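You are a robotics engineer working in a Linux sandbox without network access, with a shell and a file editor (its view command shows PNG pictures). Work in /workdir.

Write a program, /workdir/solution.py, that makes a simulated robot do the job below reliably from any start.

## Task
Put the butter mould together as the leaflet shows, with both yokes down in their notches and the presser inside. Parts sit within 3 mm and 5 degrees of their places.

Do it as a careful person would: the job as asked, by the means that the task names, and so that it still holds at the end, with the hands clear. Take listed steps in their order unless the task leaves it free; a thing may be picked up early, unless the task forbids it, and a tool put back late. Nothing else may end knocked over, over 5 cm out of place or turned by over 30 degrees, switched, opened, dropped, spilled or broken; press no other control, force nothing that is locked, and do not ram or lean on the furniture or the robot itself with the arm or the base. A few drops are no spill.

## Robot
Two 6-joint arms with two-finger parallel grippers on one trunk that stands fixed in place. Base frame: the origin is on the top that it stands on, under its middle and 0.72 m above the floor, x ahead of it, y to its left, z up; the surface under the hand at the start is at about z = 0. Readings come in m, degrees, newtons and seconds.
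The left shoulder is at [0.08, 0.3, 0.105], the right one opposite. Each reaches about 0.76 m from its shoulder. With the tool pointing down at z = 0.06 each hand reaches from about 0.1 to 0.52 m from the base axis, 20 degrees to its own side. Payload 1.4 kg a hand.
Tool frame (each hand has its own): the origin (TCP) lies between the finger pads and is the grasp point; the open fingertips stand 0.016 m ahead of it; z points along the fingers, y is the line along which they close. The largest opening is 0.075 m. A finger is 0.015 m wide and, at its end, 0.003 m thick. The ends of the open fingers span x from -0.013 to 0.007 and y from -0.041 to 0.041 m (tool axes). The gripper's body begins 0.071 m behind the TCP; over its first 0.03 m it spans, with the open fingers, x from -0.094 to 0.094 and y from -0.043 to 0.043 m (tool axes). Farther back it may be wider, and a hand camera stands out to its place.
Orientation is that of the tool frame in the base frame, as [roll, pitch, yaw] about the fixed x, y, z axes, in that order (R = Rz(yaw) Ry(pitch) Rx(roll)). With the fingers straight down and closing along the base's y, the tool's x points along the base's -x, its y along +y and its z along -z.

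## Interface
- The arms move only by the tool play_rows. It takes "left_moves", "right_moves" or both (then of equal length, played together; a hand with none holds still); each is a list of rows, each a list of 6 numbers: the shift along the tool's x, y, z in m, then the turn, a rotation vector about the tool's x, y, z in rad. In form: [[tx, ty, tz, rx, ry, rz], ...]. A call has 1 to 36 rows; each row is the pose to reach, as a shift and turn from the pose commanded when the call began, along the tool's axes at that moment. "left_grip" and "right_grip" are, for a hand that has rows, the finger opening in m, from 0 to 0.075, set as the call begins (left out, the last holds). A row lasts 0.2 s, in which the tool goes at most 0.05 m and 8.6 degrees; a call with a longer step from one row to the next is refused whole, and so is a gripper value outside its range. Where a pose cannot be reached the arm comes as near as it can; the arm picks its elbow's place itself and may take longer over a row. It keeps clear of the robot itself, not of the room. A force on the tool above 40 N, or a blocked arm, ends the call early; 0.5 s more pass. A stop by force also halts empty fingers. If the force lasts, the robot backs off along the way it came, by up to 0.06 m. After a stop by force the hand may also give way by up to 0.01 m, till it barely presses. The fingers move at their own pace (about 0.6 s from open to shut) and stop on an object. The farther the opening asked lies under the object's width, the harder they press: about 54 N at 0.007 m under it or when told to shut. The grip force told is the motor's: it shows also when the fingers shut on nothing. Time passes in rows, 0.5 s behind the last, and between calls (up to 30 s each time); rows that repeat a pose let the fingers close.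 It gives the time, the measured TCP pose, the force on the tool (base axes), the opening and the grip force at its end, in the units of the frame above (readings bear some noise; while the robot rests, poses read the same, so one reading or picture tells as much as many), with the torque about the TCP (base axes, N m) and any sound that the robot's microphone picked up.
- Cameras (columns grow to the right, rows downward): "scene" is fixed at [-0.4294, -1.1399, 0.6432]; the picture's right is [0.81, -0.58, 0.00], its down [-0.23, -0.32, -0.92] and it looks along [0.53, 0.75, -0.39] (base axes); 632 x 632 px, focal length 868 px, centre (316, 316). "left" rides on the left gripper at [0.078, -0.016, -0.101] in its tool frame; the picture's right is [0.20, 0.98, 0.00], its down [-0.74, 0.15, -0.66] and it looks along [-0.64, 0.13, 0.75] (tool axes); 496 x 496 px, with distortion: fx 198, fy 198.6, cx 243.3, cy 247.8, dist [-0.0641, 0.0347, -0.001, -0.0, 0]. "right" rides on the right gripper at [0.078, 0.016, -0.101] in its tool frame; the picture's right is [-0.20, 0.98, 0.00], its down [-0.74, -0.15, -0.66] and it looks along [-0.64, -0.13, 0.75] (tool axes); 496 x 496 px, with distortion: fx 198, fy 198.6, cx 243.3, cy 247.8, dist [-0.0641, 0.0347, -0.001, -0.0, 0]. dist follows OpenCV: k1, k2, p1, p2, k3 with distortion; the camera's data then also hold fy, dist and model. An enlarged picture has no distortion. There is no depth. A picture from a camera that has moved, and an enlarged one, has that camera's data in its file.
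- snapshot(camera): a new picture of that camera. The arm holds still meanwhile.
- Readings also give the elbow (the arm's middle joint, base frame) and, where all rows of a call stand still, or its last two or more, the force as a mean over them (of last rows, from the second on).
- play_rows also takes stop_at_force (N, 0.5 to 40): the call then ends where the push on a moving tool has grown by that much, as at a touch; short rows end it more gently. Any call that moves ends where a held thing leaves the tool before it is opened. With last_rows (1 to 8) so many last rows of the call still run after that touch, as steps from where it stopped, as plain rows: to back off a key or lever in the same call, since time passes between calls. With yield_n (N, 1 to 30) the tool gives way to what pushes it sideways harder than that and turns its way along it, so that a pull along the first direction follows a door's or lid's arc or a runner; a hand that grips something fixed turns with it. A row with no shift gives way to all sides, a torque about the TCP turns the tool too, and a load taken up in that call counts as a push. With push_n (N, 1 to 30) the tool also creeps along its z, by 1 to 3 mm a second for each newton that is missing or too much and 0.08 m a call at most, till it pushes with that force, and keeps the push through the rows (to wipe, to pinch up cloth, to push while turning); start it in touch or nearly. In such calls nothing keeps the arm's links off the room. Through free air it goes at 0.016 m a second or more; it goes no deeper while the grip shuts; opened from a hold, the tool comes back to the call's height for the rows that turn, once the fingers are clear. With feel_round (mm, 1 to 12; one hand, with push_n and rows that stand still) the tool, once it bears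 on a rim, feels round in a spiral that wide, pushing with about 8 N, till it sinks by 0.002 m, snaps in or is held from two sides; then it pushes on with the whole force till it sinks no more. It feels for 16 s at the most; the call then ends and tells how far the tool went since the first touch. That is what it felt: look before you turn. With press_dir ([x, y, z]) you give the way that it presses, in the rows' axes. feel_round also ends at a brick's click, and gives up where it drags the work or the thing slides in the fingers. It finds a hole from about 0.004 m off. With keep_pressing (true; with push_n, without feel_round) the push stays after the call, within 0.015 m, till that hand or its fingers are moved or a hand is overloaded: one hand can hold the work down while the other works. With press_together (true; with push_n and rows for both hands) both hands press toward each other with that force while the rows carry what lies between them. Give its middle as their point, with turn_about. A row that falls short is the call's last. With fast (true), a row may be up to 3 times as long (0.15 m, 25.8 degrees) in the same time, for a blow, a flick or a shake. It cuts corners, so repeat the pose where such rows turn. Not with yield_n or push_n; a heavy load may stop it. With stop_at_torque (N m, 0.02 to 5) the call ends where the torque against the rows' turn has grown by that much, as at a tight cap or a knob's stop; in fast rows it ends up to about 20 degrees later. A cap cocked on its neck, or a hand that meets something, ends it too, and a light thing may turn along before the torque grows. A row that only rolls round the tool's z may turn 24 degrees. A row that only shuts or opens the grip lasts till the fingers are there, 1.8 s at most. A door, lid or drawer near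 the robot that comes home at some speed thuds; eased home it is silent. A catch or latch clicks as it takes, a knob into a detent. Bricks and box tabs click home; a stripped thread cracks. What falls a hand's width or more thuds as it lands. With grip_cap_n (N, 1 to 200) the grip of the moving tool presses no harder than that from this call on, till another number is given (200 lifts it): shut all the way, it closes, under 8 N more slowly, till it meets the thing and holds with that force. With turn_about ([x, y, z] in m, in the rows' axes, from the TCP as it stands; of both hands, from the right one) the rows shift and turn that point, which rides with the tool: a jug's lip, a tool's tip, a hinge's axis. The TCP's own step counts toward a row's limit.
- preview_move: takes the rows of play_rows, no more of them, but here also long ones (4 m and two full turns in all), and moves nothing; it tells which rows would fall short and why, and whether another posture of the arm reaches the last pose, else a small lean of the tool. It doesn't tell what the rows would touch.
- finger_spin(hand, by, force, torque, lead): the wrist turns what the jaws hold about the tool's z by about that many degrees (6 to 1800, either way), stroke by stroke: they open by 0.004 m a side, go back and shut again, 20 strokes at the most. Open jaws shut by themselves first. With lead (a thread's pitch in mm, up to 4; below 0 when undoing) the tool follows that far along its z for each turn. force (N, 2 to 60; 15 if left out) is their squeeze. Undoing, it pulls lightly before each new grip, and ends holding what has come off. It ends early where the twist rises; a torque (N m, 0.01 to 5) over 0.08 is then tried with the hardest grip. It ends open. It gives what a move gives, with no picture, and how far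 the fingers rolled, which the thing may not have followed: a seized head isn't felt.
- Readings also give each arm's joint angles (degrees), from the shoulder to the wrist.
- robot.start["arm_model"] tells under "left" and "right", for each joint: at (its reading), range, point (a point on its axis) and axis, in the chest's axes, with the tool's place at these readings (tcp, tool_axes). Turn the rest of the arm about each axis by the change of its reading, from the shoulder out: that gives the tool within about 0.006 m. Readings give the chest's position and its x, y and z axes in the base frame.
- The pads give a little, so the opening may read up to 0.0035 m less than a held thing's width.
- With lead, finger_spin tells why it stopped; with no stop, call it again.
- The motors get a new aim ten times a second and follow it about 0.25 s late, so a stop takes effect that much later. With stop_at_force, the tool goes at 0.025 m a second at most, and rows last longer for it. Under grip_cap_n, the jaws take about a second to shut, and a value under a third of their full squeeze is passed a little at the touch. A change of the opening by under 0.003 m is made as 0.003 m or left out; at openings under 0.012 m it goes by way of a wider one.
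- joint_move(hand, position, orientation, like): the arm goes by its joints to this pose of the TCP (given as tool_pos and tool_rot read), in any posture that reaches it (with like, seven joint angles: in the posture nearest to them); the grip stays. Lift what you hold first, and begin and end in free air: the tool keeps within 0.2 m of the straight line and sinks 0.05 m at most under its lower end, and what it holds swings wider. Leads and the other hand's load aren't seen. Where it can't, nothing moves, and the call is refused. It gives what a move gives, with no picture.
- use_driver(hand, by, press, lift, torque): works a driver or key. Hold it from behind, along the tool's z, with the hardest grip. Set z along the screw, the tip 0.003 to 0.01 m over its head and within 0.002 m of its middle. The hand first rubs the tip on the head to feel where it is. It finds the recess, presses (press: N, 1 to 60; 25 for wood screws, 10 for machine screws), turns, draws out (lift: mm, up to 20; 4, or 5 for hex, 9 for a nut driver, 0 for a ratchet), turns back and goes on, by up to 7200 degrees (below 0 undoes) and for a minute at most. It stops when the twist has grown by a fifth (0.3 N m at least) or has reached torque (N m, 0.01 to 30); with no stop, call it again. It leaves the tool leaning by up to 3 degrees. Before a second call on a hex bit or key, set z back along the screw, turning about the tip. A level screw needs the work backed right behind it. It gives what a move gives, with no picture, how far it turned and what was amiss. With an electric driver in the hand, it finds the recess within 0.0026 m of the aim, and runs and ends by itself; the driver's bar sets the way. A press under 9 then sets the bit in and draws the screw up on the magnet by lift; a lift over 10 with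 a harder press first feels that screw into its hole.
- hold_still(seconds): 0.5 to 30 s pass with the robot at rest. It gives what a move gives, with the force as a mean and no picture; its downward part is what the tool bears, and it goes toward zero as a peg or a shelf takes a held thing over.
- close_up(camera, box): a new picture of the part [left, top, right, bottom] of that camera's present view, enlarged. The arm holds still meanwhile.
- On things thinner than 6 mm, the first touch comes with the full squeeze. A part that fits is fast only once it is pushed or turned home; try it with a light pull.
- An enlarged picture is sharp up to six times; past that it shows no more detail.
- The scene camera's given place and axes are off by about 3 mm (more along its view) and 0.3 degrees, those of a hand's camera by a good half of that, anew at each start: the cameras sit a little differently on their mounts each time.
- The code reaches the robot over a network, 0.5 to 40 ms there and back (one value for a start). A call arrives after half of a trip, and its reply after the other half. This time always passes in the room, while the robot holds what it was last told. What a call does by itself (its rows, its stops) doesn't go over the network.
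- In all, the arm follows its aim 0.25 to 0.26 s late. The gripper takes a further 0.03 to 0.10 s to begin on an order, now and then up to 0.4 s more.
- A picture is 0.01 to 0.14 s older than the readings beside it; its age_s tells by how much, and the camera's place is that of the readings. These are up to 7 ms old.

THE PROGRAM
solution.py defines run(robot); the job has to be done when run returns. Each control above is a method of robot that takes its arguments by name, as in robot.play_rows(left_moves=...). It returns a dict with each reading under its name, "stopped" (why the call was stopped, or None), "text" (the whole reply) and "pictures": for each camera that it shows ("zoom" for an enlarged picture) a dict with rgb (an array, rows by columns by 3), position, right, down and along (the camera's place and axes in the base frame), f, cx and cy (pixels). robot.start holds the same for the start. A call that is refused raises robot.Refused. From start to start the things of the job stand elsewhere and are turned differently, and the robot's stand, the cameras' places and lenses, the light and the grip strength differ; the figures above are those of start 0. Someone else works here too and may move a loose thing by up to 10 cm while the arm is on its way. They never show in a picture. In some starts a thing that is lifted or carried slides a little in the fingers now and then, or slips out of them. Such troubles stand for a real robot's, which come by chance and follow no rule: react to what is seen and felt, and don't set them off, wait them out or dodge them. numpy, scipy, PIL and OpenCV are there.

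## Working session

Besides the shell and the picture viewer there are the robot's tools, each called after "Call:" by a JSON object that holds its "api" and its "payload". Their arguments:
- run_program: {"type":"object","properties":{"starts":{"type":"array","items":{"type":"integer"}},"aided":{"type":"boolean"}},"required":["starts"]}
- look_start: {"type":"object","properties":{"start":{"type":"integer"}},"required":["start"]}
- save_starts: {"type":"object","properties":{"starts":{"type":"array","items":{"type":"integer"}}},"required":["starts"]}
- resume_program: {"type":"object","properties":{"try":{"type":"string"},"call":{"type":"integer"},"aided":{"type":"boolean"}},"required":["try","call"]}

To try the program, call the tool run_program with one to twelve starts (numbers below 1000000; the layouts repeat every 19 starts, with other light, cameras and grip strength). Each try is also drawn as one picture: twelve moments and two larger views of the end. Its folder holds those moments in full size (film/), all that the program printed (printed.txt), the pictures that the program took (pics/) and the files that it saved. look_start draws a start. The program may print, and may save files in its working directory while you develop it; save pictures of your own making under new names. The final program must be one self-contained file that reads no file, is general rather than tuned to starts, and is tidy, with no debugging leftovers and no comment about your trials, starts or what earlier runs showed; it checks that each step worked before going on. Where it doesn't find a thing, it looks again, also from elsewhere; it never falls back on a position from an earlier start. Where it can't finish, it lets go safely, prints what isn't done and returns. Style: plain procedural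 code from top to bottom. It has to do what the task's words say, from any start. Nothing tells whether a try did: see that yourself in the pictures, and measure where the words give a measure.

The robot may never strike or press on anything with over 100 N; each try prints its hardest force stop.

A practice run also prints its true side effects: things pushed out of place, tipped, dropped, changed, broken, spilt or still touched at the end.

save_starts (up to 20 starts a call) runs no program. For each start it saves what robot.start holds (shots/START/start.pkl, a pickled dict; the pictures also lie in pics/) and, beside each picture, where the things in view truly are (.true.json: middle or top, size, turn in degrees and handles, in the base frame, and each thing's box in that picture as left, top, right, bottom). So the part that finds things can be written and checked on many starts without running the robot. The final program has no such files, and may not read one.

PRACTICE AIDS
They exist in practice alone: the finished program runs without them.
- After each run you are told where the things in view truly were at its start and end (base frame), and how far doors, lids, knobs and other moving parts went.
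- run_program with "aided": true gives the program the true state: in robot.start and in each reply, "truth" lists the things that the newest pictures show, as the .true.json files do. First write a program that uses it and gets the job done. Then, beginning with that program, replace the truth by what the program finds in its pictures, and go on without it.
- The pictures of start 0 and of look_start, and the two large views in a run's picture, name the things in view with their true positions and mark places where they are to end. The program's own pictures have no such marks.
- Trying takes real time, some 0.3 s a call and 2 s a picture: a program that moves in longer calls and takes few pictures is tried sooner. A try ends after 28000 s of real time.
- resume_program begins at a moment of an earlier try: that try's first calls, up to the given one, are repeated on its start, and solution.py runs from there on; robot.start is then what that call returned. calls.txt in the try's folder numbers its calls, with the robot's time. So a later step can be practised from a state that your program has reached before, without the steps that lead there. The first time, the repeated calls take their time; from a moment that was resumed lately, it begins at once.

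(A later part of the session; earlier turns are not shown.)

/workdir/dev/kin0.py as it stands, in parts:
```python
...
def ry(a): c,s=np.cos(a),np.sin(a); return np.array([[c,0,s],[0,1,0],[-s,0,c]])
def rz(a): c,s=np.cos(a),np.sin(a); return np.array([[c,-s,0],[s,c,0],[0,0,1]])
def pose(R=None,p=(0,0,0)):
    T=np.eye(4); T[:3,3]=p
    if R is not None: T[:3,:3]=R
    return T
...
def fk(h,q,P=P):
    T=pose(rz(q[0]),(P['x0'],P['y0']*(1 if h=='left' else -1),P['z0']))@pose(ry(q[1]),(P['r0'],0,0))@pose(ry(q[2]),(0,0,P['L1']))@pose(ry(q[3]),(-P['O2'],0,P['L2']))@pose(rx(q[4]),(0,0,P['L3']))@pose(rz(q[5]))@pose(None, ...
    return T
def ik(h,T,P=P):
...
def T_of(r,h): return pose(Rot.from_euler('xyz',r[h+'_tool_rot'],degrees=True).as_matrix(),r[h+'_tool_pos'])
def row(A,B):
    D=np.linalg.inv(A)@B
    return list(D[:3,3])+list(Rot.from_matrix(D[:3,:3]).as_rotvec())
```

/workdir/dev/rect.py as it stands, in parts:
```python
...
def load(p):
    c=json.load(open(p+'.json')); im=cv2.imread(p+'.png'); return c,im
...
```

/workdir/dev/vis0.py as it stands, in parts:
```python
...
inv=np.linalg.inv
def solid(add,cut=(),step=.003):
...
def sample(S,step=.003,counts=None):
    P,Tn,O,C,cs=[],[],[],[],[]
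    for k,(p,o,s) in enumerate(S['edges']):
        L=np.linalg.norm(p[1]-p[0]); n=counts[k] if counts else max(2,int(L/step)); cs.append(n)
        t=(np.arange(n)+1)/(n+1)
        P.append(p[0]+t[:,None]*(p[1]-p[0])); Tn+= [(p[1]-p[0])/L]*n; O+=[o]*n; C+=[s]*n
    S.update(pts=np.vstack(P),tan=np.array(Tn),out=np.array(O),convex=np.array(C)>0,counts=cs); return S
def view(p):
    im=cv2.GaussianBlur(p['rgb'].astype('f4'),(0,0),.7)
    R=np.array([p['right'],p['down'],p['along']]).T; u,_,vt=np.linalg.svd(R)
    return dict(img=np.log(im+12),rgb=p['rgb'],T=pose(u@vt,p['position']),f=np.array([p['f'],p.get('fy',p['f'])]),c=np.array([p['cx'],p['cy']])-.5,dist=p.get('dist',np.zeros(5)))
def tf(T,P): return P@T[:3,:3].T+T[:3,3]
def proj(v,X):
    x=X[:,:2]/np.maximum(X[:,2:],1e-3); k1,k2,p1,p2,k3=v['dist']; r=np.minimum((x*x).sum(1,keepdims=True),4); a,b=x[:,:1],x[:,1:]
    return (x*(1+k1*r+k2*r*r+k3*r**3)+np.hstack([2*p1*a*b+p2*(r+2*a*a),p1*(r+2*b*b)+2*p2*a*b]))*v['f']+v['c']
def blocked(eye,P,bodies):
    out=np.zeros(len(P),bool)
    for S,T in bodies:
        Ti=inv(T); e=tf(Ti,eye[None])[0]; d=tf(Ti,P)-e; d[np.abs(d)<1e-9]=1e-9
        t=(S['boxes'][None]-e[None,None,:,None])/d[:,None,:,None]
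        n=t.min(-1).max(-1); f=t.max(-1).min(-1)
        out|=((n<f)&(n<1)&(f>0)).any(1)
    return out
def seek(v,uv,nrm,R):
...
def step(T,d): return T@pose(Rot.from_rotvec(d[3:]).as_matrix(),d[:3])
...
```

View /workdir/dev/a.png

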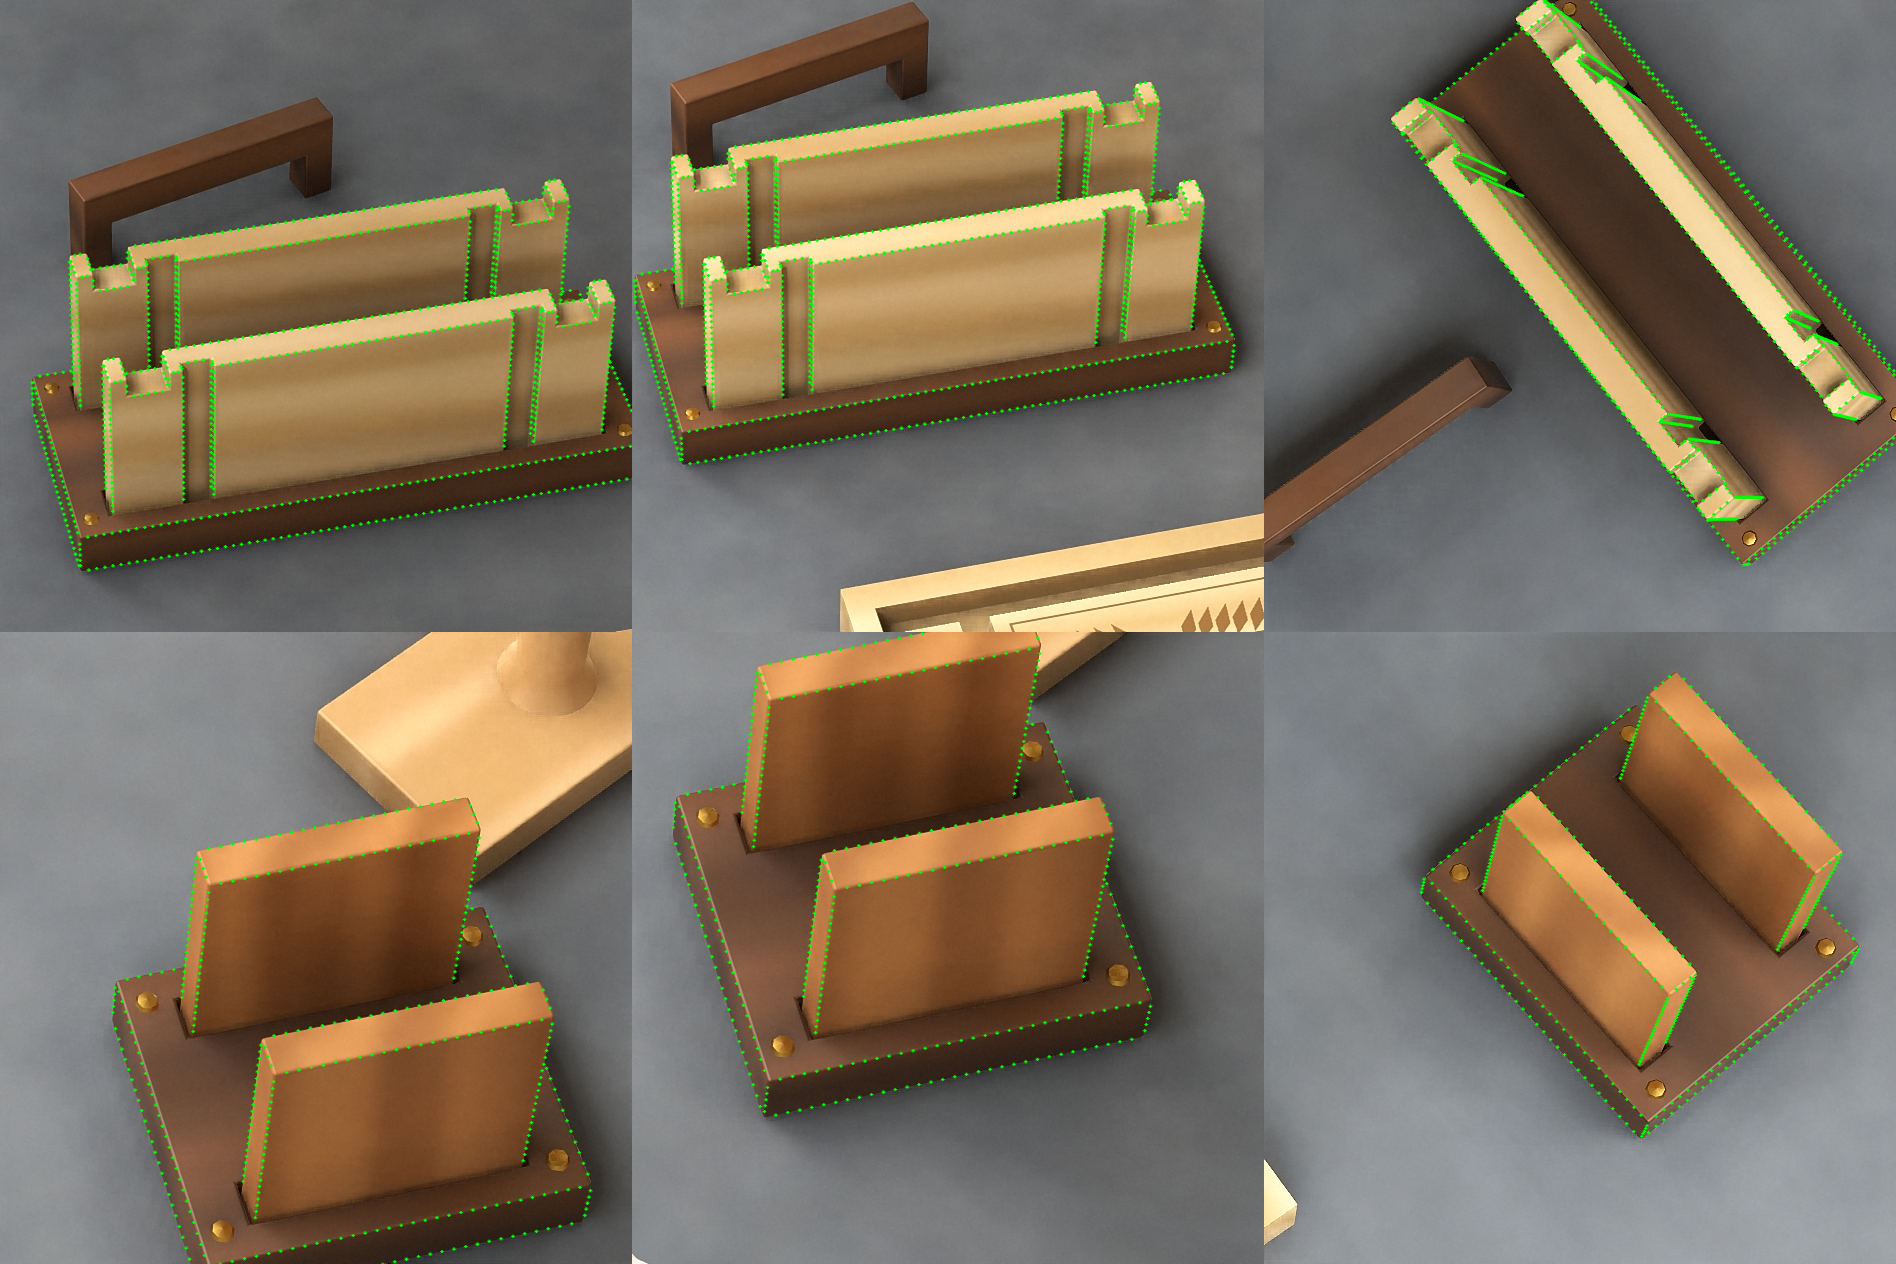

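```bash
cd /workdir; python3 - <<'E'
import pickle,cv2,numpy as np
truth,log=pickle.load(open('runs/005_start11/log.pkl','rb'))
o=[]
for h in('left','right'):
    A=np.array([l[3]['rgb'][:,:,::-1] for l in log if l[0]==h]).astype(float)
    m=np.clip(np.median(A,0)*2.2,0,255).astype('u1')[176:,48:448]
    m=cv2.resize(m,None,fx=2.4,fy=2.4,interpolation=cv2.INTER_CUBIC)
    for x in range(50,448,25): cv2.putText(m,str(x),(int((x-48)*2.4),12),0,.35,(0,0,255)); cv2.line(m,(int((x-48)*2.4),14),(int((x-48)*2.4),22),(0,0,255))
    for y in range(200,496,25): cv2.putText(m,'-'+str(y),(0,int((y-176)*2.4)+3),0,.35,(0,0,255))
    o.append(m)
    l=[l for l in log if l[0]==h][0]
    import sys; sys.path.insert(0,'dev'); from vis0 import *
    print(np.round(inv(T_of(l[2],h))@view(l[3])['T'],4), l[3]['f'],l[3]['cx'],l[3]['cy'],l[3]['dist'])
cv2.imwrite('dev/a.png',np.hstack(o))
E
```

```text
[[ 2.022e-01 -7.378e-01 -6.440e-01  7.860e-02]
 [ 9.793e-01  1.519e-01  1.334e-01 -1.520e-02]
 [-6.000e-04 -6.577e-01  7.533e-01 -1.003e-01]
 [ 0.000e+00  0.000e+00  0.000e+00  1.000e+00]] 198.0 243.3 247.8 [-0.0641  0.0347 -0.001  -0.      0.    ]
[[-2.037e-01 -7.379e-01 -6.434e-01  7.720e-02]
 [ 9.790e-01 -1.535e-01 -1.339e-01  1.610e-02]
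 [ 1.000e-04 -6.572e-01  7.537e-01 -1.007e-01]
 [ 0.000e+00  0.000e+00  0.000e+00  1.000e+00]] 198.0 243.3 247.8 [-0.0641  0.0347 -0.001  -0.      0.    ]
```

View /workdir/dev/a.png

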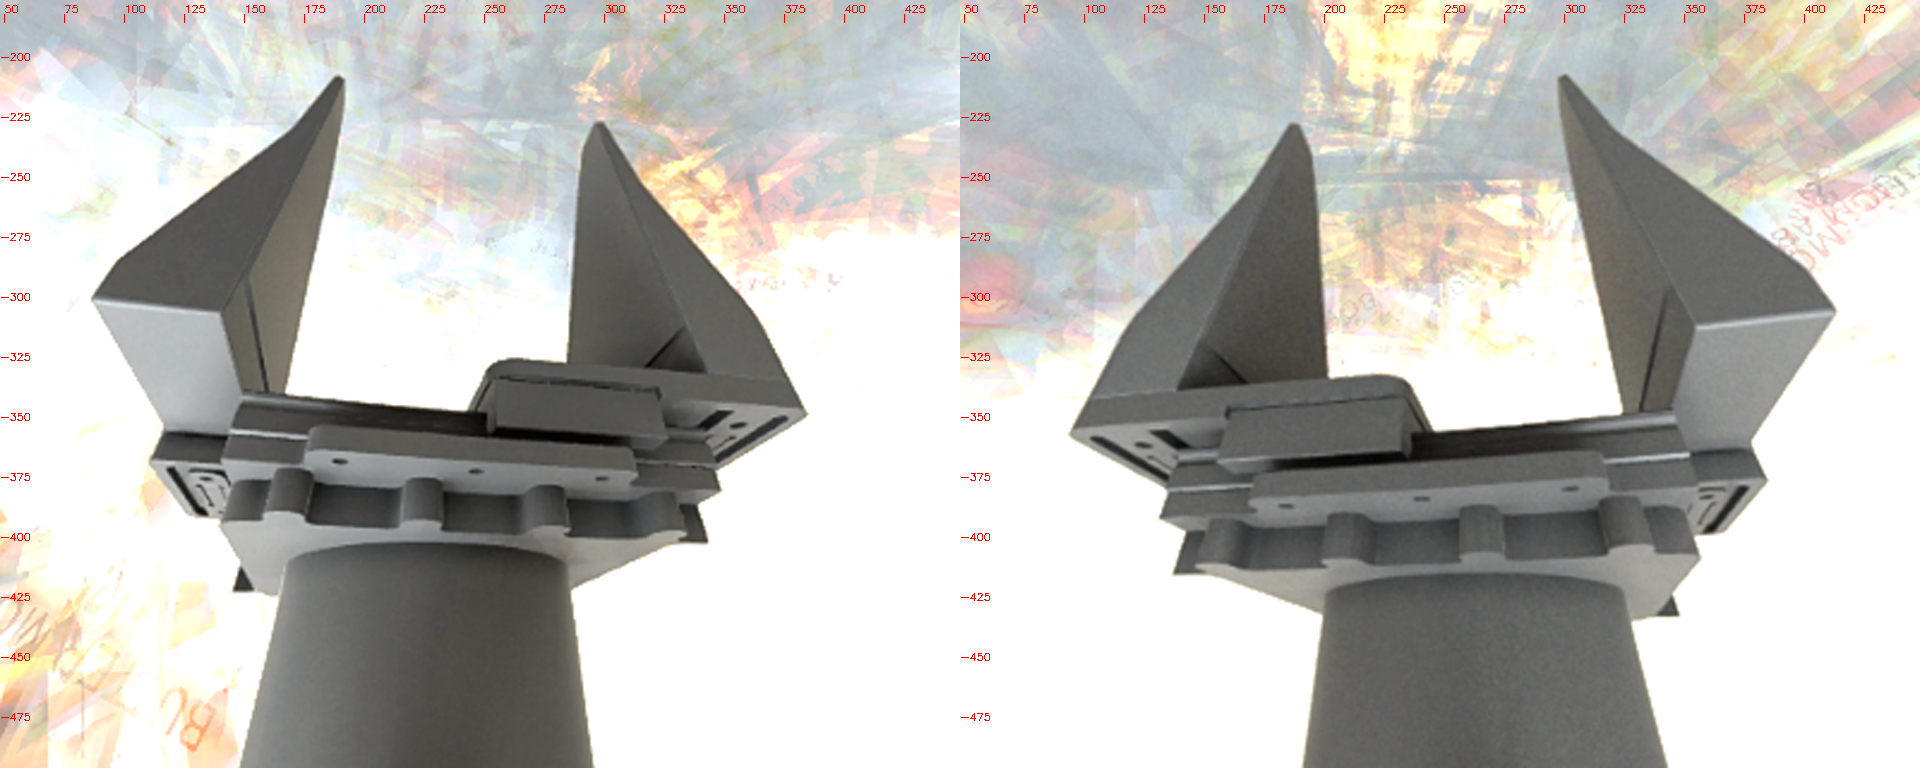

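```bash
cd /workdir; python3 - <<'E'
import sys; sys.path.insert(0,'dev')
from vis0 import *
import pickle
np.set_printoptions(precision=1,suppress=True)
truth,log=pickle.load(open('runs/005_start11/log.pkl','rb'))
l=[l for l in log if l[0]=='right'][0]; v=view(l[3]); C=inv(T_of(l[2],'right'))@v['T']
K=np.array([[198,0,243.3],[0,198.6,247.8],[0,0,1]])
def ray(u): 
    x=cv2.undistortPoints(np.array([[u]],float),K,v['dist'])[0,0]; return C[:3,:3]@np.r_[x,1]
def on(u,a,val): d=ray(u); return (C[:3,3]+d*(val-C[a,3])/d[a])*1e3
for u in [(300,207),(297,211),(301,235),(355,312),(325,348),(345,348)]: print('A',u,on(u,1,.0375))
k=on((355,312),1,.0375)/1e3
for u in [(412,305),(400,287),(320,229)]: print('Ao',u,on(u,0,k[0]),on(u,2,k[2]))
for u in [(187,227),(195,245),(138,338),(200,333)]: print('B',u,on(u,1,-.0375))
k=on((138,338),1,-.0375)/1e3
for u in [(94,357),(102,342),(118,311)]: print('Bo',u,on(u,0,k[0]))
for u in [(230,333),(138,392),(385,376),(356,408),(138,414),(200,425),(325,422)]: print('body',u,on(u,2,-.071),on(u,0,-.02))
E
python3 - <<'E'
import cv2,numpy as np
ims=[cv2.imread('/workdir/runs/005_start%d/pics/000_scene.png'%s) for s in (1,11,12,8)]
import glob
print(sorted(glob.glob('/workdir/runs/005_start12/film/*')))
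a=cv2.imread('/workdir/shots/0/pics/000_scene.png')[110:350,370:560]; b=cv2.imread('/workdir/shots/3/pics/000_scene.png')[20:260,410:600]; c=cv2.imread('/workdir/shots/2/pics/000_scene.png')[0:240,160:350]
cv2.imwrite('/workdir/dev/a.png',cv2.resize(np.clip(np.hstack([a,b,c])*1.6,0,255).astype('u1'),None,fx=3,fy=3,interpolation=cv2.INTER_CUBIC))
E
```

```text
A (300, 207) [11.8 37.5  5.2]
A (297, 211) [ 2.8 37.5 15.4]
A (301, 235) [-9.1 37.5  4.1]
A (355, 312) [ 20.5  37.5 -70.5]
A (325, 348) [-41.8  37.5 -56.3]
A (345, 348) [ -3.1  37.5 -71.4]
Ao (412, 305) [ 20.5  53.1 -70.3] [ 20.7  52.9 -70.5]
Ao (400, 287) [ 20.5  53.4 -64.1] [ 30.4  46.9 -70.5]
Ao (320, 229) [ 20.5  39.  -29.8] [ 53.   25.8 -70.5]
B (187, 227) [  8.9 -37.5  10.1]
B (195, 245) [ -6.9 -37.5   9.3]
B (138, 338) [ 13.7 -37.5 -68.3]
B (200, 333) [-40.6 -37.5 -40.8]
Bo (94, 357) [ 13.7 -52.9 -74. ]
Bo (102, 342) [ 13.7 -52.9 -68.6]
Bo (118, 311) [ 13.7 -53.1 -55.2]
body (230, 333) [ 16.9  -0.9 -71. ] [-20.  -11.3 -52.8]
body (138, 392) [-46.4 -73.5 -71. ] [-20.  -54.4 -77.3]
body (385, 376) [-43.9  61.9 -71. ] [-20.   52.8 -76.9]
body (356, 408) [-121.4   61.2  -71. ] [-20.   38.2 -86.2]
body (138, 414) [-110.  -112.6  -71. ] [-20.  -50.8 -85.3]
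body (200, 425) [-179.8  -83.8  -71. ] [-20.  -21.7 -89.5]
body (325, 422) [-185.7   43.1  -71. ] [-20.   26.1 -89.7]
['/workdir/runs/005_start12/film/00_0s.png', '/workdir/runs/005_start12/film/01_11s.png', '/workdir/runs/005_start12/film/02_24s.png', '/workdir/runs/005_start12/film/03_37s.png', '/workdir/runs/005_start12/film/04_49s.png', '/workdir/runs/005_start12/film/05_66s.png', '/workdir/runs/005_start12/film/06_80s.png', '/workdir/runs/005_start12/film/07_94s.png', '/workdir/runs/005_start12/film/08_107s.png', '/workdir/runs/005_start12/film/09_125s.png', '/workdir/runs/005_start12/film/10_143s.png', '/workdir/runs/005_start12/film/11_152s.png']
```

View /workdir/dev/a.png

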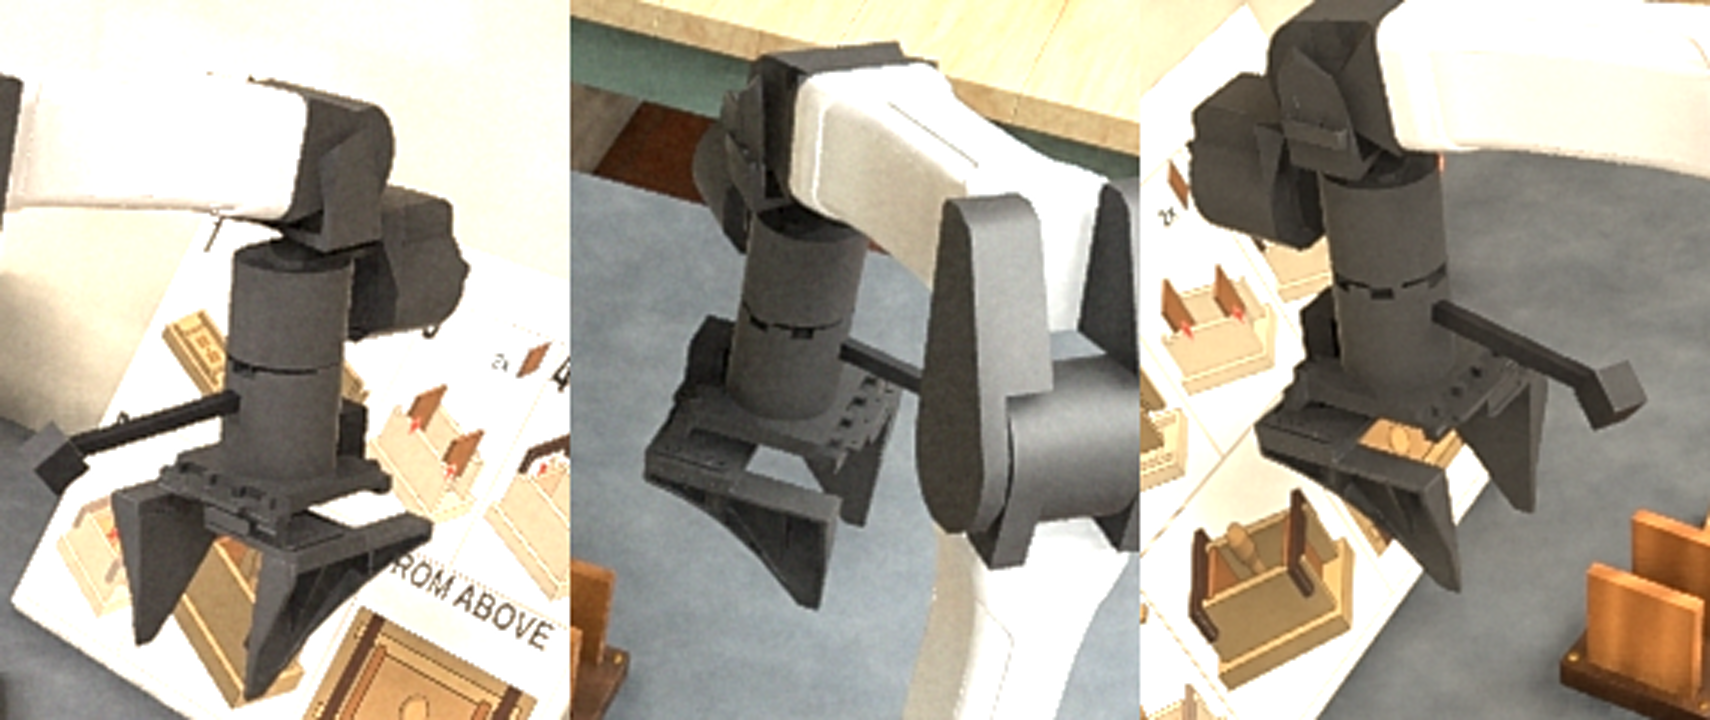

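```bash
cd /workdir; cat > dev/arm_err.py <<'E'
import sys; sys.path.insert(0,'dev')
from vis0 import *
import pickle,glob
np.set_printoptions(precision=2,suppress=True,linewidth=200)
def sym(f): return [f(s) for s in(1,-1)]
def iv(c,w): return [c-w/2,c+w/2]
SH=dict(base=solid([[iv(0,204),iv(0,108),[0,22]]],sym(lambda s:[iv(0,184.8),iv(s*36,12.8),[12,22]])+sym(lambda s:[iv(s*60,10.8),iv(0,72),[12,22]])),
side=solid([[iv(0,184),iv(0,12),[0,75]]],sym(lambda s:[iv(s*60,11),[-6,-2],[0,75]])+sym(lambda s:[iv(s*78,15),iv(0,12),[67,75]])),
end=solid([[iv(0,66.8),iv(0,10),[0,75]]]),yoke=solid([[iv(0,109),iv(0,14),[0,38]]],[[iv(0,85),iv(0,14),[0,22]]]),
pres=solid([[iv(0,108),iv(0,58),[0,14]]]),srack=solid([[iv(0,212),iv(0,86),[0,18]]]),erack=solid([[iv(0,95),iv(0,80),[0,18]]]))
for s in SH.values(): sample(s,.004)
def world(truth):
    B=[]
    for t in truth:
        c=t['centre']; n=t['name']; a=np.radians(t['yaw'])
        if 'base' in n: B.append(('base',pose(rz(a),(c[0],c[1],0))))
        if 'side' in n: B.append(('side',pose(rz(a),(c[0],c[1],.008))))
        if ' end' in n: B.append(('end',pose(rz(a+np.pi/2),(c[0],c[1],.008))))
        if 'yoke' in n: B.append(('yoke',pose(rz(a+np.pi/2),(c[0],c[1],0))))
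        if 'press' in n: B.append(('pres',pose(rz(a),(c[0],c[1],0))))
    for k,r in(('side','srack'),('end','erack')):
        c=np.mean([T[:3,3] for n,T in B if n==k],0); B.append((r,pose(None,(c[0],c[1],0))))
    return B
MASK=np.zeros((496,496),'u1'); cv2.fillPoly(MASK,[np.array([(187,220),(202,240),(207,325),(318,340),(292,205),(303,200),(420,300),(380,496),(130,496),(85,357),(115,300)])],1)
def fitcam(v,h,b):
    P=np.vstack([tf(T,S['pts']) for S,T in b]); O=np.vstack([S['out']@T[:3,:3].T for S,T in b]); Tn=np.vstack([S['tan']@T[:3,:3].T for S,T in b])
    mask=MASK if h=='right' else MASK[:,::-1].copy()
    mask=cv2.dilate(mask,np.ones((9,9)))
    def vis(C):
        X=tf(inv(C),P); uv=proj(v,X); ok=(X[:,2]>.03)&((uv>6)&(uv<489)).all(1)&(np.abs(X[:,:2]/X[:,2:]).max(1)<1.4)
        ok[ok]=(mask[uv[ok,1].astype(int),uv[ok,0].astype(int)]==0)&~blocked(C[:3,3],P[ok]+O[ok]*1e-4,b); return ok
    C=v['T']; ok=vis(C); p=P[ok][::3]; tn=Tn[ok][::3]
    uv=proj(v,tf(inv(C),p)); t=proj(v,tf(inv(C),p+tn*1e-3))-uv; t/=np.linalg.norm(t,axis=1)[:,None]; nr=t[:,::-1]*[1,-1]
    im=cv2.GaussianBlur(v['img'],(0,0),1.6); gx,gy=cv2.Sobel(im,5,1,0)/8,cv2.Sobel(im,5,0,1)/8
    best=(-1,)
    for a in itertools.product(np.arange(-8,8.1,1),np.arange(-8,8.1,1),np.arange(-6,6.1,2)):
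        Cc=C@pose(None,(0,0,-.03))@pose(Rot.from_rotvec(np.radians(a)).as_matrix())@pose(None,(0,0,.03)); u=np.clip(proj(v,tf(inv(Cc),p)),0,495).astype(int)
        g=np.linalg.norm(gx[u[:,1],u[:,0]]*nr[:,:1]+gy[u[:,1],u[:,0]]*nr[:,1:],axis=1)*(mask[u[:,1],u[:,0]]==0)
        s=np.minimum(g,.08).sum()
        if s>best[0]: best=(s,Cc)
    C=best[1]
    for R in(6,6,6,6,4,4,4,3,3,2,2,2):
        ok=vis(C); p=P[ok]; uv=proj(v,tf(inv(C),p)); t=proj(v,tf(inv(C),p+Tn[ok]*1e-3))-uv; t/=np.linalg.norm(t,axis=1)[:,None]; nr=t[:,::-1]*[1,-1]
        off,st=seek(v,uv,nr,R); w=np.clip(st/.08,0,1)**2/(1+(off/(R/4))**2)
        J=np.array([((proj(v,tf(inv(step(C,e*1e-5)),p))-uv)*nr).sum(1)/1e-5 for e in np.eye(6)]).T
        C=step(C,np.linalg.solve(J.T@(J*w[:,None])+np.eye(6)*1e3,J.T@(w*off)))
    return C,((np.abs(off)<.7)&(st>.04)).mean(),len(p)
if __name__=='__main__':
  out=[]
  for f in sorted(glob.glob('runs/005_*/log.pkl')):
    truth,log=pickle.load(open(f,'rb')); b=[(SH[n],T) for n,T in world(truth)]
    for h,q,r,p in log:
        if h not in('left','right'): continue
        v=view(p); C,inl,n=fitcam(v,h,b); Tr=T_of(r,h); Tt=C@inv(v['T'])@Tr
        out.append((f,h,ik(h,Tr),Tt,inl,n,q,v['T'],C))
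  pickle.dump(out,open('dev/err.pkl','wb'))
  for f,h,q,Tt,inl,n,*_ in out[:64]:
    print(f[9:16],h[0],np.round(np.degrees(q)).astype(int),'%.2f'%inl,n,np.degrees(ik(h,Tt)-q),np.round((Tt-fk(h,q))[:3,3]*1e3,1))
E
time python3 dev/arm_err.py
```

```text
start1/ l [-52  11  76  80  -1  12] 0.81 1051 [ 0.75 -0.24  0.54  0.9  -0.02 -1.99] [-1.7  6.6 -1.4]
start1/ l [-31   7  92  62   1  33] 0.82 947 [ 0.31 -0.21  0.34  0.81 -0.3  -1.93] [-4.2  4.2 -1.3]
start1/ l [-26 -14 106  62  20 101] 0.80 1163 [ 0.47  0.24 -0.34  1.37 -0.16 -1.82] [-3.   5.1 -2.5]
start1/ l [-10   6  89  73  23  21] 0.81 1258 [ 0.51  0.12 -0.24  1.14 -0.15 -1.8 ] [-3.5  2.5  0.7]
start1/ l [-28 -12 109  65  12 -46] 0.81 1201 [ 0.88 -0.17  0.08  1.24 -0.09 -1.83] [-1.5  4.4 -0.1]
start1/ l [-61   5  84  72  -9 -55] 0.80 1466 [ 0.37 -0.3   0.56  1.08 -0.12 -2.29] [-1.2  5.3 -2. ]
start1/ l [ 5 -6 96 76 13 35] 0.84 1310 [ 0.7   0.11 -0.34  1.06  0.06 -1.85] [-4.1  1.5  0.8]
start1/ l [-51   2  99  55  -7  33] 0.87 853 [ 0.76 -0.68  1.14  0.28  0.01 -1.8 ] [-1.9  7.7 -3.1]
start1/ l [-62   7  78  66 -14 -38] 0.90 1216 [ 0.56 -0.94  1.42  0.6   0.18 -1.82] [-1.6  7.3 -2.9]
start1/ l [-42  -7  97  59 -19  15] 0.84 1295 [ 0.38 -0.6   0.85  0.5   0.19 -1.75] [-4.   4.1 -3.2]
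start1/ l [-43  20  62  71   4 -31] 0.85 1169 [ 0.77 -0.57  1.02  0.79 -0.02 -1.87] [-1.1  7.1 -2. ]
start1/ l [13 10 87 74 29 12] 0.83 989 [ 0.57  0.37 -0.52  1.2   0.09 -1.9 ] [-2.5  1.   1.3]
start1/ l [-30  -5  90  77 -12  -2] 0.86 1312 [ 0.57 -0.37  0.38  0.77 -0.09 -2.05] [-3.8  3.7 -0.8]
start1/ l [-44   8  87  76 -17  81] 0.84 1151 [ 0.48  0.1  -0.04  0.98 -0.18 -2.28] [-2.3  6.2 -0.8]
start1/ l [-13  -5 104  56   6   4] 0.85 977 [ 0.51 -0.07  0.08  0.93  0.01 -1.72] [-3.8  2.3 -1. ]
start1/ l [-22  -3  98  70  -3  16] 0.84 1161 [ 0.82 -0.19 -0.    0.99  0.06 -2.02] [-3.8  3.9  0.4]
start1/ r [54  5 85 70  4 67] 0.82 1513 [ 0.15  1.52 -1.13  1.9   1.13 -2.91] [ 0.5 -5.1 -6. ]
start1/ r [41 28 63 64 -8 31] 0.79 1119 [ 0.42  1.85 -2.45  2.89  1.44 -2.86] [-0.6 -4.1 -5.6]
start1/ r [ 34  23  73  68 -12 -47] 0.75 927 [ 0.52  1.61 -1.91  2.21  1.75 -2.59] [ 1.6 -2.3 -2.6]
start1/ r [ 60 -10 100  69  22 -32] 0.78 1398 [-0.23  1.33 -0.39  1.11  1.15 -3.33] [ 4.8 -3.5 -1.6]
start1/ r [ 35  -3 102  53  -7  14] 0.82 1435 [ 0.47  1.49 -1.44  2.18  1.32 -2.96] [-0.1 -4.  -3.7]
start1/ r [ 71  17  80  65  24 -57] 0.84 1111 [-0.47  2.03 -1.93  2.38  1.08 -3.36] [ 6.8 -1.8 -2. ]
start1/ r [ 31 -13 106  51 -23 -61] 0.80 1208 [ 0.82  1.19 -0.86  1.56  1.95 -2.65] [ 1.3 -1.3 -4.3]
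start1/ r [ 55   7  91  73  -5 -77] 0.83 993 [-0.16  1.4  -0.95  1.44  1.41 -2.87] [ 4.9 -2.7 -2.7]
start1/ r [33 19 75 78  4 -3] 0.85 905 [ 0.46  1.69 -2.2   2.48  1.01 -2.67] [ 0.2 -2.5  0.4]
start1/ r [49  2 82 76 11 33] 0.85 1463 [ 0.35  1.78 -1.49  2.14  1.18 -2.59] [ 0.7 -4.1 -3.2]
start1/ r [ 68  -8 106  69  13 -32] 0.83 1013 [-0.42  1.52 -0.64  1.47  1.28 -3.25] [ 6.2 -4.3 -1.3]
start1/ r [ 22 -10 107  63 -18 -25] 0.82 1196 [ 0.7   1.15 -0.9   1.53  1.51 -2.62] [-0.  -3.  -2.5]
start1/ r [46  0 95 68  9 54] 0.89 1078 [ 0.5   1.67 -1.37  2.    1.34 -2.34] [-0.6 -3.9 -3.5]
start1/ r [48 23 64 68 -1 18] 0.81 1352 [ 0.03  2.19 -2.68  2.96  1.39 -2.93] [ 3.1 -5.5 -5.1]
start1/ r [ 71  26  64  85  27 -79] 0.86 1239 [-0.3   2.2  -2.23  2.28  1.36 -3.04] [ 6.   0.7 -1.7]
start1/ r [69 14 73 77 14 57] 0.82 1554 [ 0.07  1.51 -0.99  1.92  0.95 -3.35] [ 1.7 -6.2 -5.6]
start11 l [-60  18  71  64 -19  57] 0.90 861 [-0.82 -0.11 -0.09  0.73 -2.07 -1.58] [-3.   2.4  2.6]
start11 l [-67  -8 101  63   3   1] 0.89 879 [-1.28 -0.16 -0.    0.57 -2.82 -2.08] [-0.8  2.5 -0. ]
start11 l [-61   5  84  72  -9 -55] 0.88 1336 [-1.75  0.37 -0.77  1.01 -2.37 -2.35] [-3.8 -2.1  1. ]
start11 l [-69  25  72  73 -13  74] 0.92 825 [-0.59  0.01 -0.    0.33 -2.1  -1.73] [0.2 2.4 2.4]
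start11 l [-55   8  81  68  19   0] 0.83 796 [-1.2  -0.1  -0.07  0.43 -2.55 -1.65] [-2.4  0.9 -1.2]
start11 l [-44  20  62  71   5 -31] 0.93 1294 [-1.36  0.05 -0.58  0.86 -2.34 -1.88] [-4.2 -2.1  0.9]
start11 l [-60  14  79  66  -7  40] 0.92 1050 [-0.55  0.08 -0.35  0.86 -1.9  -1.45] [-0.8  3.   1.8]
start11 l [-27  17  79  78  21 -35] 0.87 1380 [-1.11 -0.39 -0.29  0.48 -2.19 -1.89] [-2.5 -0.9  0.8]
start11 l [-45  12  79  68  25  30] 0.89 984 [-0.53 -0.04 -0.38  0.9  -2.41 -1.4 ] [-0.2  3.8 -0.3]
start11 l [-65  26  64  62 -11 -31] 0.93 942 [-1.03  0.44 -0.69  1.04 -2.35 -1.82] [-2.7 -0.3 -0.4]
start11 l [-73  10  87  73 -29 -68] 0.88 1167 [-1.21  0.89 -0.94  1.21 -1.99 -2.55] [-1.5 -2.3  0.6]
start11 l [-68  20  79  60 -24  98] 0.94 792 [-0.97  0.21 -0.41  0.8  -2.12 -1.66] [-2.9  0.9  3.2]
start11 l [-43  -7 103  65  14  47] 0.88 1177 [-1.16 -0.69  0.33  0.21 -2.49 -1.81] [-2.3  3.1  0.9]
start11 l [-61   8  83  77  -5  74] 0.67 888 [ 0.62  0.75 -1.77  1.46 -0.99 -0.05] [5.5 3.4 4.6]
start11 l [-60  20  66  61  10  -2] 0.90 984 [-1.07  0.21 -0.53  0.97 -2.48 -1.45] [-3.   0.5 -0.8]
start11 l [-62  22  70  78 -27 -49] 0.67 1217 [-1.15  0.34 -0.39  0.81 -2.05 -2.58] [-2.4 -1.8  0.8]
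start11 r [ 15   2  84  80 -12  -4] 0.84 1533 [-0.5   1.98 -1.44  2.13  0.58  1.53] [-0.4 -3.2 -3.3]
start11 r [ 17 -14 100  76  -9  -5] 0.81 1624 [-0.73  1.93 -0.79  1.6   0.34  1.27] [-0.3 -3.1 -4.1]
start11 r [  3  -6 102  69   3  41] 0.90 870 [-0.16  1.81 -0.99  1.46  0.07  1.49] [-0.  -0.1 -3.9]
start11 r [34 13 84 79  9 27] 0.82 906 [-1.09  1.72 -1.4   1.95  0.41  0.98] [ 2.2 -6.2 -2.3]
start11 r [ 21  -9 105  59 -10  95] 0.77 702 [-5.27  1.71 -0.34  1.87 -5.15 -2.11] [  5.1 -15.3  -4.2]
start11 r [ 55   2  98  77  14 -21] 0.79 879 [-1.33  1.27 -0.3   1.27  0.77  0.83] [ 3.3 -8.  -2.6]
start11 r [ -3   7  92  78 -22 108] 0.85 1049 [ 0.18  1.85 -1.34  1.79  0.5   1.78] [ 1.1 -0.6 -5.4]
start11 r [  8   3  95  56 -19   7] 0.73 822 [-0.15  0.9  -0.31  1.51  0.78  2.2 ] [-3.2 -1.8 -5.1]
start11 r [61  4 89 76 24 40] 0.56 1361 [-1.09  0.71  0.16  1.3   0.57  0.25] [ 3.2 -8.6 -3.9]
start11 r [22  2 90 56 -4 57] 0.91 751 [-0.56  1.95 -1.19  1.97  0.14  1.  ] [ 1.7 -3.3 -8.2]
start11 r [ 14  -9 106  55 -12 -79] 0.84 991 [ 0.35  1.8  -0.91  1.64  1.06  2.01] [-2.4 -1.4 -7.7]
start11 r [ 27  23  64  83 -10  12] 0.67 1113 [-0.35  1.04 -0.79  1.99  0.93  2.15] [-2.1 -4.7 -3. ]
start11 r [46  5 92 67 19 21] 0.80 1047 [-1.62  1.4  -0.69  1.48 -0.1   0.23] [ 3.7 -8.4 -4.7]
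start11 r [  43    7   89   78    8 -102] 0.85 1097 [-0.34  0.72  0.15  1.23  1.07  1.42] [-1.  -8.  -4.1]
start11 r [ 13 -12  96  80 -19 -16] 0.81 1417 [ 0.19  1.83 -0.89  1.67  0.85  1.64] [-1.4 -0.8 -3.5]
start11 r [ 50  -6  95  67  20 102] 0.87 723 [-3.25 -0.27  0.22  0.94 -2.06 -0.7 ] [  5.8 -13.   -2.3]
real	1m23.517s
user	1m23.333s
sys	0m0.237s
```

```bash
cd /workdir; cat > dev/reach.py <<'E'
import sys; sys.path.insert(0,'dev')
from vis0 import *
from arm_err import world
import json,warnings; warnings.simplefilter('ignore')
D=np.radians
LO=D([-140,-60,32,-82,-70,-111]); HI=D([140,100,160,83,70,111])
def ok(h,T):
    q=ik(h,T); return np.all(q>LO)&np.all(q<HI)
def G(z,tilt,flip,spin=0): return pose(None,(0,0,z))@pose(rz(spin+flip*np.pi)@np.diag([-1,1,-1.])@ry(-D(tilt)))
def up(T,z): return pose(None,(0,0,z))@T
def best(src,dsts,z,l1,l2,spins=(0,)):
    for tilt in sorted(range(-45,46,5),key=abs):
        r=[]
        for h in('left','right'):
            for flip in(0,1):
              for sp in spins:
                g=G(z,tilt,flip,sp)
                if ok(h,src@g) and ok(h,up(src,l1)@g):
                    for d in dsts:
                        if ok(h,d@g) and ok(h,up(d,l2)@g): r.append(h[0])
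        if r: return f"{''.join(sorted(set(r))):>2}{tilt:+3d}"
    return '  -- '
F=pose(rz(np.pi))
for s in range(19):
    t=json.load(open(f'shots/{s}/pics/000_scene.true.json'))['things']; W=world(t); B=[T for n,T in W if n=='base'][0]
    o=[]
    for n,T in W:
        if n=='side': o+=['S']+[best(T,[B@R@pose(None,(0,.036,.012))],.05,.05,.045) for R in(np.eye(4),F)]
    for n,T in W:
        if n=='end': o+=['E']+[best(T,[B@R@pose(rz(np.pi/2),(.06,0,.012))@X for X in(np.eye(4),F)],.052,.05,.095) for R in(np.eye(4),F)]
    for n,T in W:
        if n=='yoke': o+=['Y']+[best(T,[B@R@pose(rz(np.pi/2),(.078,0,.057))@X for X in(np.eye(4),F)],.042,.05,.05) for R in(np.eye(4),F)]
    for n,T in W:
        if n=='pres': o+=['P',best(T,[B@pose(None,(0,0,.022))@X for X in(np.eye(4),F)],.086,.03,.088,D(np.arange(0,180,15)))]
    print('%2d'%s,' '.join(o))
E
python3 dev/reach.py
```

```text
 0 S  l-10   --  S  r+10   --  E   --   r -5 E   --   r -5 Y  l+20  l+30 Y  l+20  l+30 P  r+15
 1 S   --   l +0 S   --   l +0 E  r+20  l-35 E  r+20  r+40 Y  l +5  l+30 Y  l +5  l-25 P lr+30
 2 S   --   r+30 S   --   r+15 E  r +5  r -5 E  r +5  r -5 Y  r+20  r+20 Y  r +0  r +0 P  r+10
 3 S   --   r+10 S   --   r +0 E   --   r -5 E   --   r -5 Y  r+15  r -5 Y  l+40  l+30 P  r+20
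 4 S   --   r+10 S   --   r +0 E  r +5  r-10 E  r +5  r-10 Y  r+25 lr+25 Y  l+45  l+25 P  r+15
 5 S  l +0  l +0 S  l +0  l +0 E  r+20  r +5 E  r+20  r +5 Y  l +5  l +5 Y  r+20  r+15 P  r+15
 6 S   --   r+15 S   --   r +5 E  r +5  r-10 E  r +5  r+20 Y   --   l+40 Y  r+25  r+25 P  r+15
 7 S   --   r +0 S   --   r +0 E  r +5  r -5 E  r +5  r -5 Y  l+30   --  Y  r +5  r +0 P  r+15
 8 S  r+30  l+25 S  r+15  r+15 E  r +5  r +5 E  r +5  r +5 Y  r+15  r+15 Y   --    --  P  r+15
 9 S   --   l +0 S   --   l +0 E  r +5  r -5 E  r +5  r -5 Y  l+10  l+15 Y  l+10  l+15 P  r+10
10 S  r +0   --  S  r +0   --  E  r +5  r +5 E  r +5  r +5 Y  r+20  r+20 Y  r+15  r+15 P  r+15
11 S   --   l+35 S   --   r+25 E  r+10  r+35 E  r+10  r+35 Y  l+35   --  Y  r +5  r-25 P  r+20
12 S  l+10   --  S  l+10   --  E  r+20  r+15 E  r+20  r+15 Y   --   l -5 Y   --   l -5 P  r+25
13 S   --   l +5 S   --   l +5 E  r+15  r+10 E  r+15  r+10 Y  l +0   --  Y  l +0   --  P  r+20
14 S  r +0  r +0 S  r +0  r +0 E  r +5  r +5 E  r +5  r +5 Y   --    --  Y  r+20  r+20 P  r+15
15 S  l +0   --  S  l +0   --  E  r-10  r -5 E  r-10  r -5 Y  l+20  l+15 Y  l+20  l+15 P  r-15
16 S   --   l+20 S  r+25  l+20 E  r -5  r +5 E  r -5  r +5 Y  l+15  l+45 Y  l+15  l+45
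17 S   --   r+15 S  r +5  r +5 E  r +5  r+10 E  r +5  r+10 Y  r+15  r+15 Y   --   l+40 P  r+15
18 S   --   l+10 S   --   l+10 E  r +5  r +5 E  r +5  r +5 Y  r +0  r +0 Y  l+10  l-30 P  r+10
```

```bash
cd /workdir; cat > solution.py <<'E'
import sys; sys.path.insert(0,'/workdir/dev')
from kin0 import *
import pickle
np.set_printoptions(precision=2,suppress=True,linewidth=200)
D=np.radians
BAND=D([.38,1.4,.85,.62,.75,.6])
def run(robot):
    h='right'; st={}
    def mv(qs):
        T0=fk(h,st['c']); r=robot.play_rows(**{h+'_moves':[row(T0,fk(h,q)) for q in qs]}); st['c']=qs[-1]; st['q']=ik(h,T_of(r,h))
        if 'short' in r['text']: print('short')
    def line(q,n=None):
        n=n or int(np.abs(q-st['c']).max()/D(4))+2
        return [st['c']+(q-st['c'])*k/n for k in range(1,n+1)]
    q=D([0,15,80,75,0,0]); T=fk(h,q); robot.joint_move(hand=h,position=list(T[:3,3]),orientation=list(Rot.from_matrix(T[:3,:3]).as_euler('xyz',degrees=True))); st['c']=q
    rng=np.random.default_rng(1); res={}
    def rec(k,q):
        W=pose(None,(0,0,.05)); res.setdefault(k,[]).append(np.r_[np.degrees(st['q']-q),((fk(h,st['q'])-fk(h,q))@W)[:3,3]*1e3])
    for t in range(8):
        while 1:
            q=D(rng.uniform([-50,0,50,50,-20,-80],[10,45,100,78,20,80])); p=fk(h,q)[:3,3]
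            if .14<p[2]<.19 and p[0]<.42: break
        for m in ('band','d1','d2','d3'):
            q0=q+D(rng.uniform(-1,1,6))*[3,2,2,3,3,3]; mv(line(q0)+[q0])
            if m=='band':
                for it in range(4):
                    e=q-st['q']; c=np.where(np.abs(e)>D(.08),q+BAND*np.sign(e),st['q']); mv(line(c,4)+[c]); rec(m+str(it),q)
            else:
                per,n,A={'d1':(1,14,2.2),'d2':(2,24,1.8),'d3':(1,24,3.)}[m]; c=q.copy()
                for it in range(3):
                    mv([c+BAND*A*(1-k/n)*(-1)**(k//per) for k in range(n)]+[c]); rec(m+'_'+str(it),q); c=c+.8*(q-st['q'])
    for k,v in res.items(): print(k,np.sqrt((np.array(v)**2).mean(0)),np.mean(v,0)[:6])
E
```

```text
(no output)
```

Call:
{"api": "run_program", "payload": {"starts": [1], "aided": true}}

```text
start 1: the program crashed; ended at 13 s after 8 calls; force stops 0; side effects: none; picture: runs/006_start1/film.png
truly, at the start (base frame, m): carved mould base middle [0.379, 0.052, 0.011], turned -180.0 degrees; mould side middle [0.345, 0.268, 0.046], turned 0.0 degrees; mould end middle [0.325, -0.184, 0.046], turned -90.0 degrees; mould yoke middle [0.325, 0.373, 0.019], turned -76.0 degrees; mould side middle [0.345, 0.212, 0.046], turned 0.0 degrees; mould end middle [0.325, -0.236, 0.046], turned -90.0 degrees; mould yoke middle [0.148, 0.054, 0.019], turned 87.0 degrees; butter presser middle [0.412, -0.105, 0.05], turned 25.0 degrees; butter crock middle [0.695, -0.46, 0.045], turned -90.0 degrees; leaflet middle [0.669, 0.058, 0.133], turned -88.0 degrees; cream crock middle [0.685, 0.5, 0.075], turned -90.0 degrees
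truly, at the end (base frame, m): carved mould base middle [0.379, 0.052, 0.011], turned -180.0 degrees; mould side middle [0.345, 0.268, 0.046], turned 0.0 degrees; mould end middle [0.325, -0.184, 0.046], turned -90.0 degrees; mould yoke middle [0.325, 0.373, 0.019], turned -76.0 degrees; mould side middle [0.345, 0.212, 0.046], turned 0.0 degrees; mould yoke middle [0.148, 0.054, 0.019], turned 87.0 degrees; butter presser middle [0.412, -0.105, 0.05], turned 25.0 degrees; leaflet middle [0.669, 0.058, 0.133], turned -88.0 degrees; cream crock middle [0.685, 0.5, 0.075], turned -90.0 degrees
Traceback (most recent call last):
  File "solution.py", line 31, in run
    mv([c+BAND*A*(1-k/n)*(-1)**(k//per) for k in range(n)]+[c]); rec(m+'_'+str(it),q); c=c+.8*(q-st['q'])
    ~~^^^^^^^^^^^^^^^^^^^^^^^^^^^^^^^^^^^^^^^^^^^^^^^^^^^^^^^^^
  File "solution.py", line 10, in mv
    T0=fk(h,st['c']); r=robot.play_rows(**{h+'_moves':[row(T0,fk(h,q)) for q in qs]}); st['c']=qs[-1]; st['q']=ik(h,T_of(r,h))
                        ~~~~~~~~~~~~~~~^^^^^^^^^^^^^^^^^^^^^^^^^^^^^^^^^^^^^^^^^^^^^^
Refused: row 2 steps farther than a row can; nothing moved
```

```bash
cd /workdir; sed -i 's/mv(\[c+BAND\*A\*/mv([c+BAND*[1,1,-1,-1,1,1]*A*/; s/(1,24,3.)/(1,30,2.2)/' solution.py
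```

```text
(no output)
```

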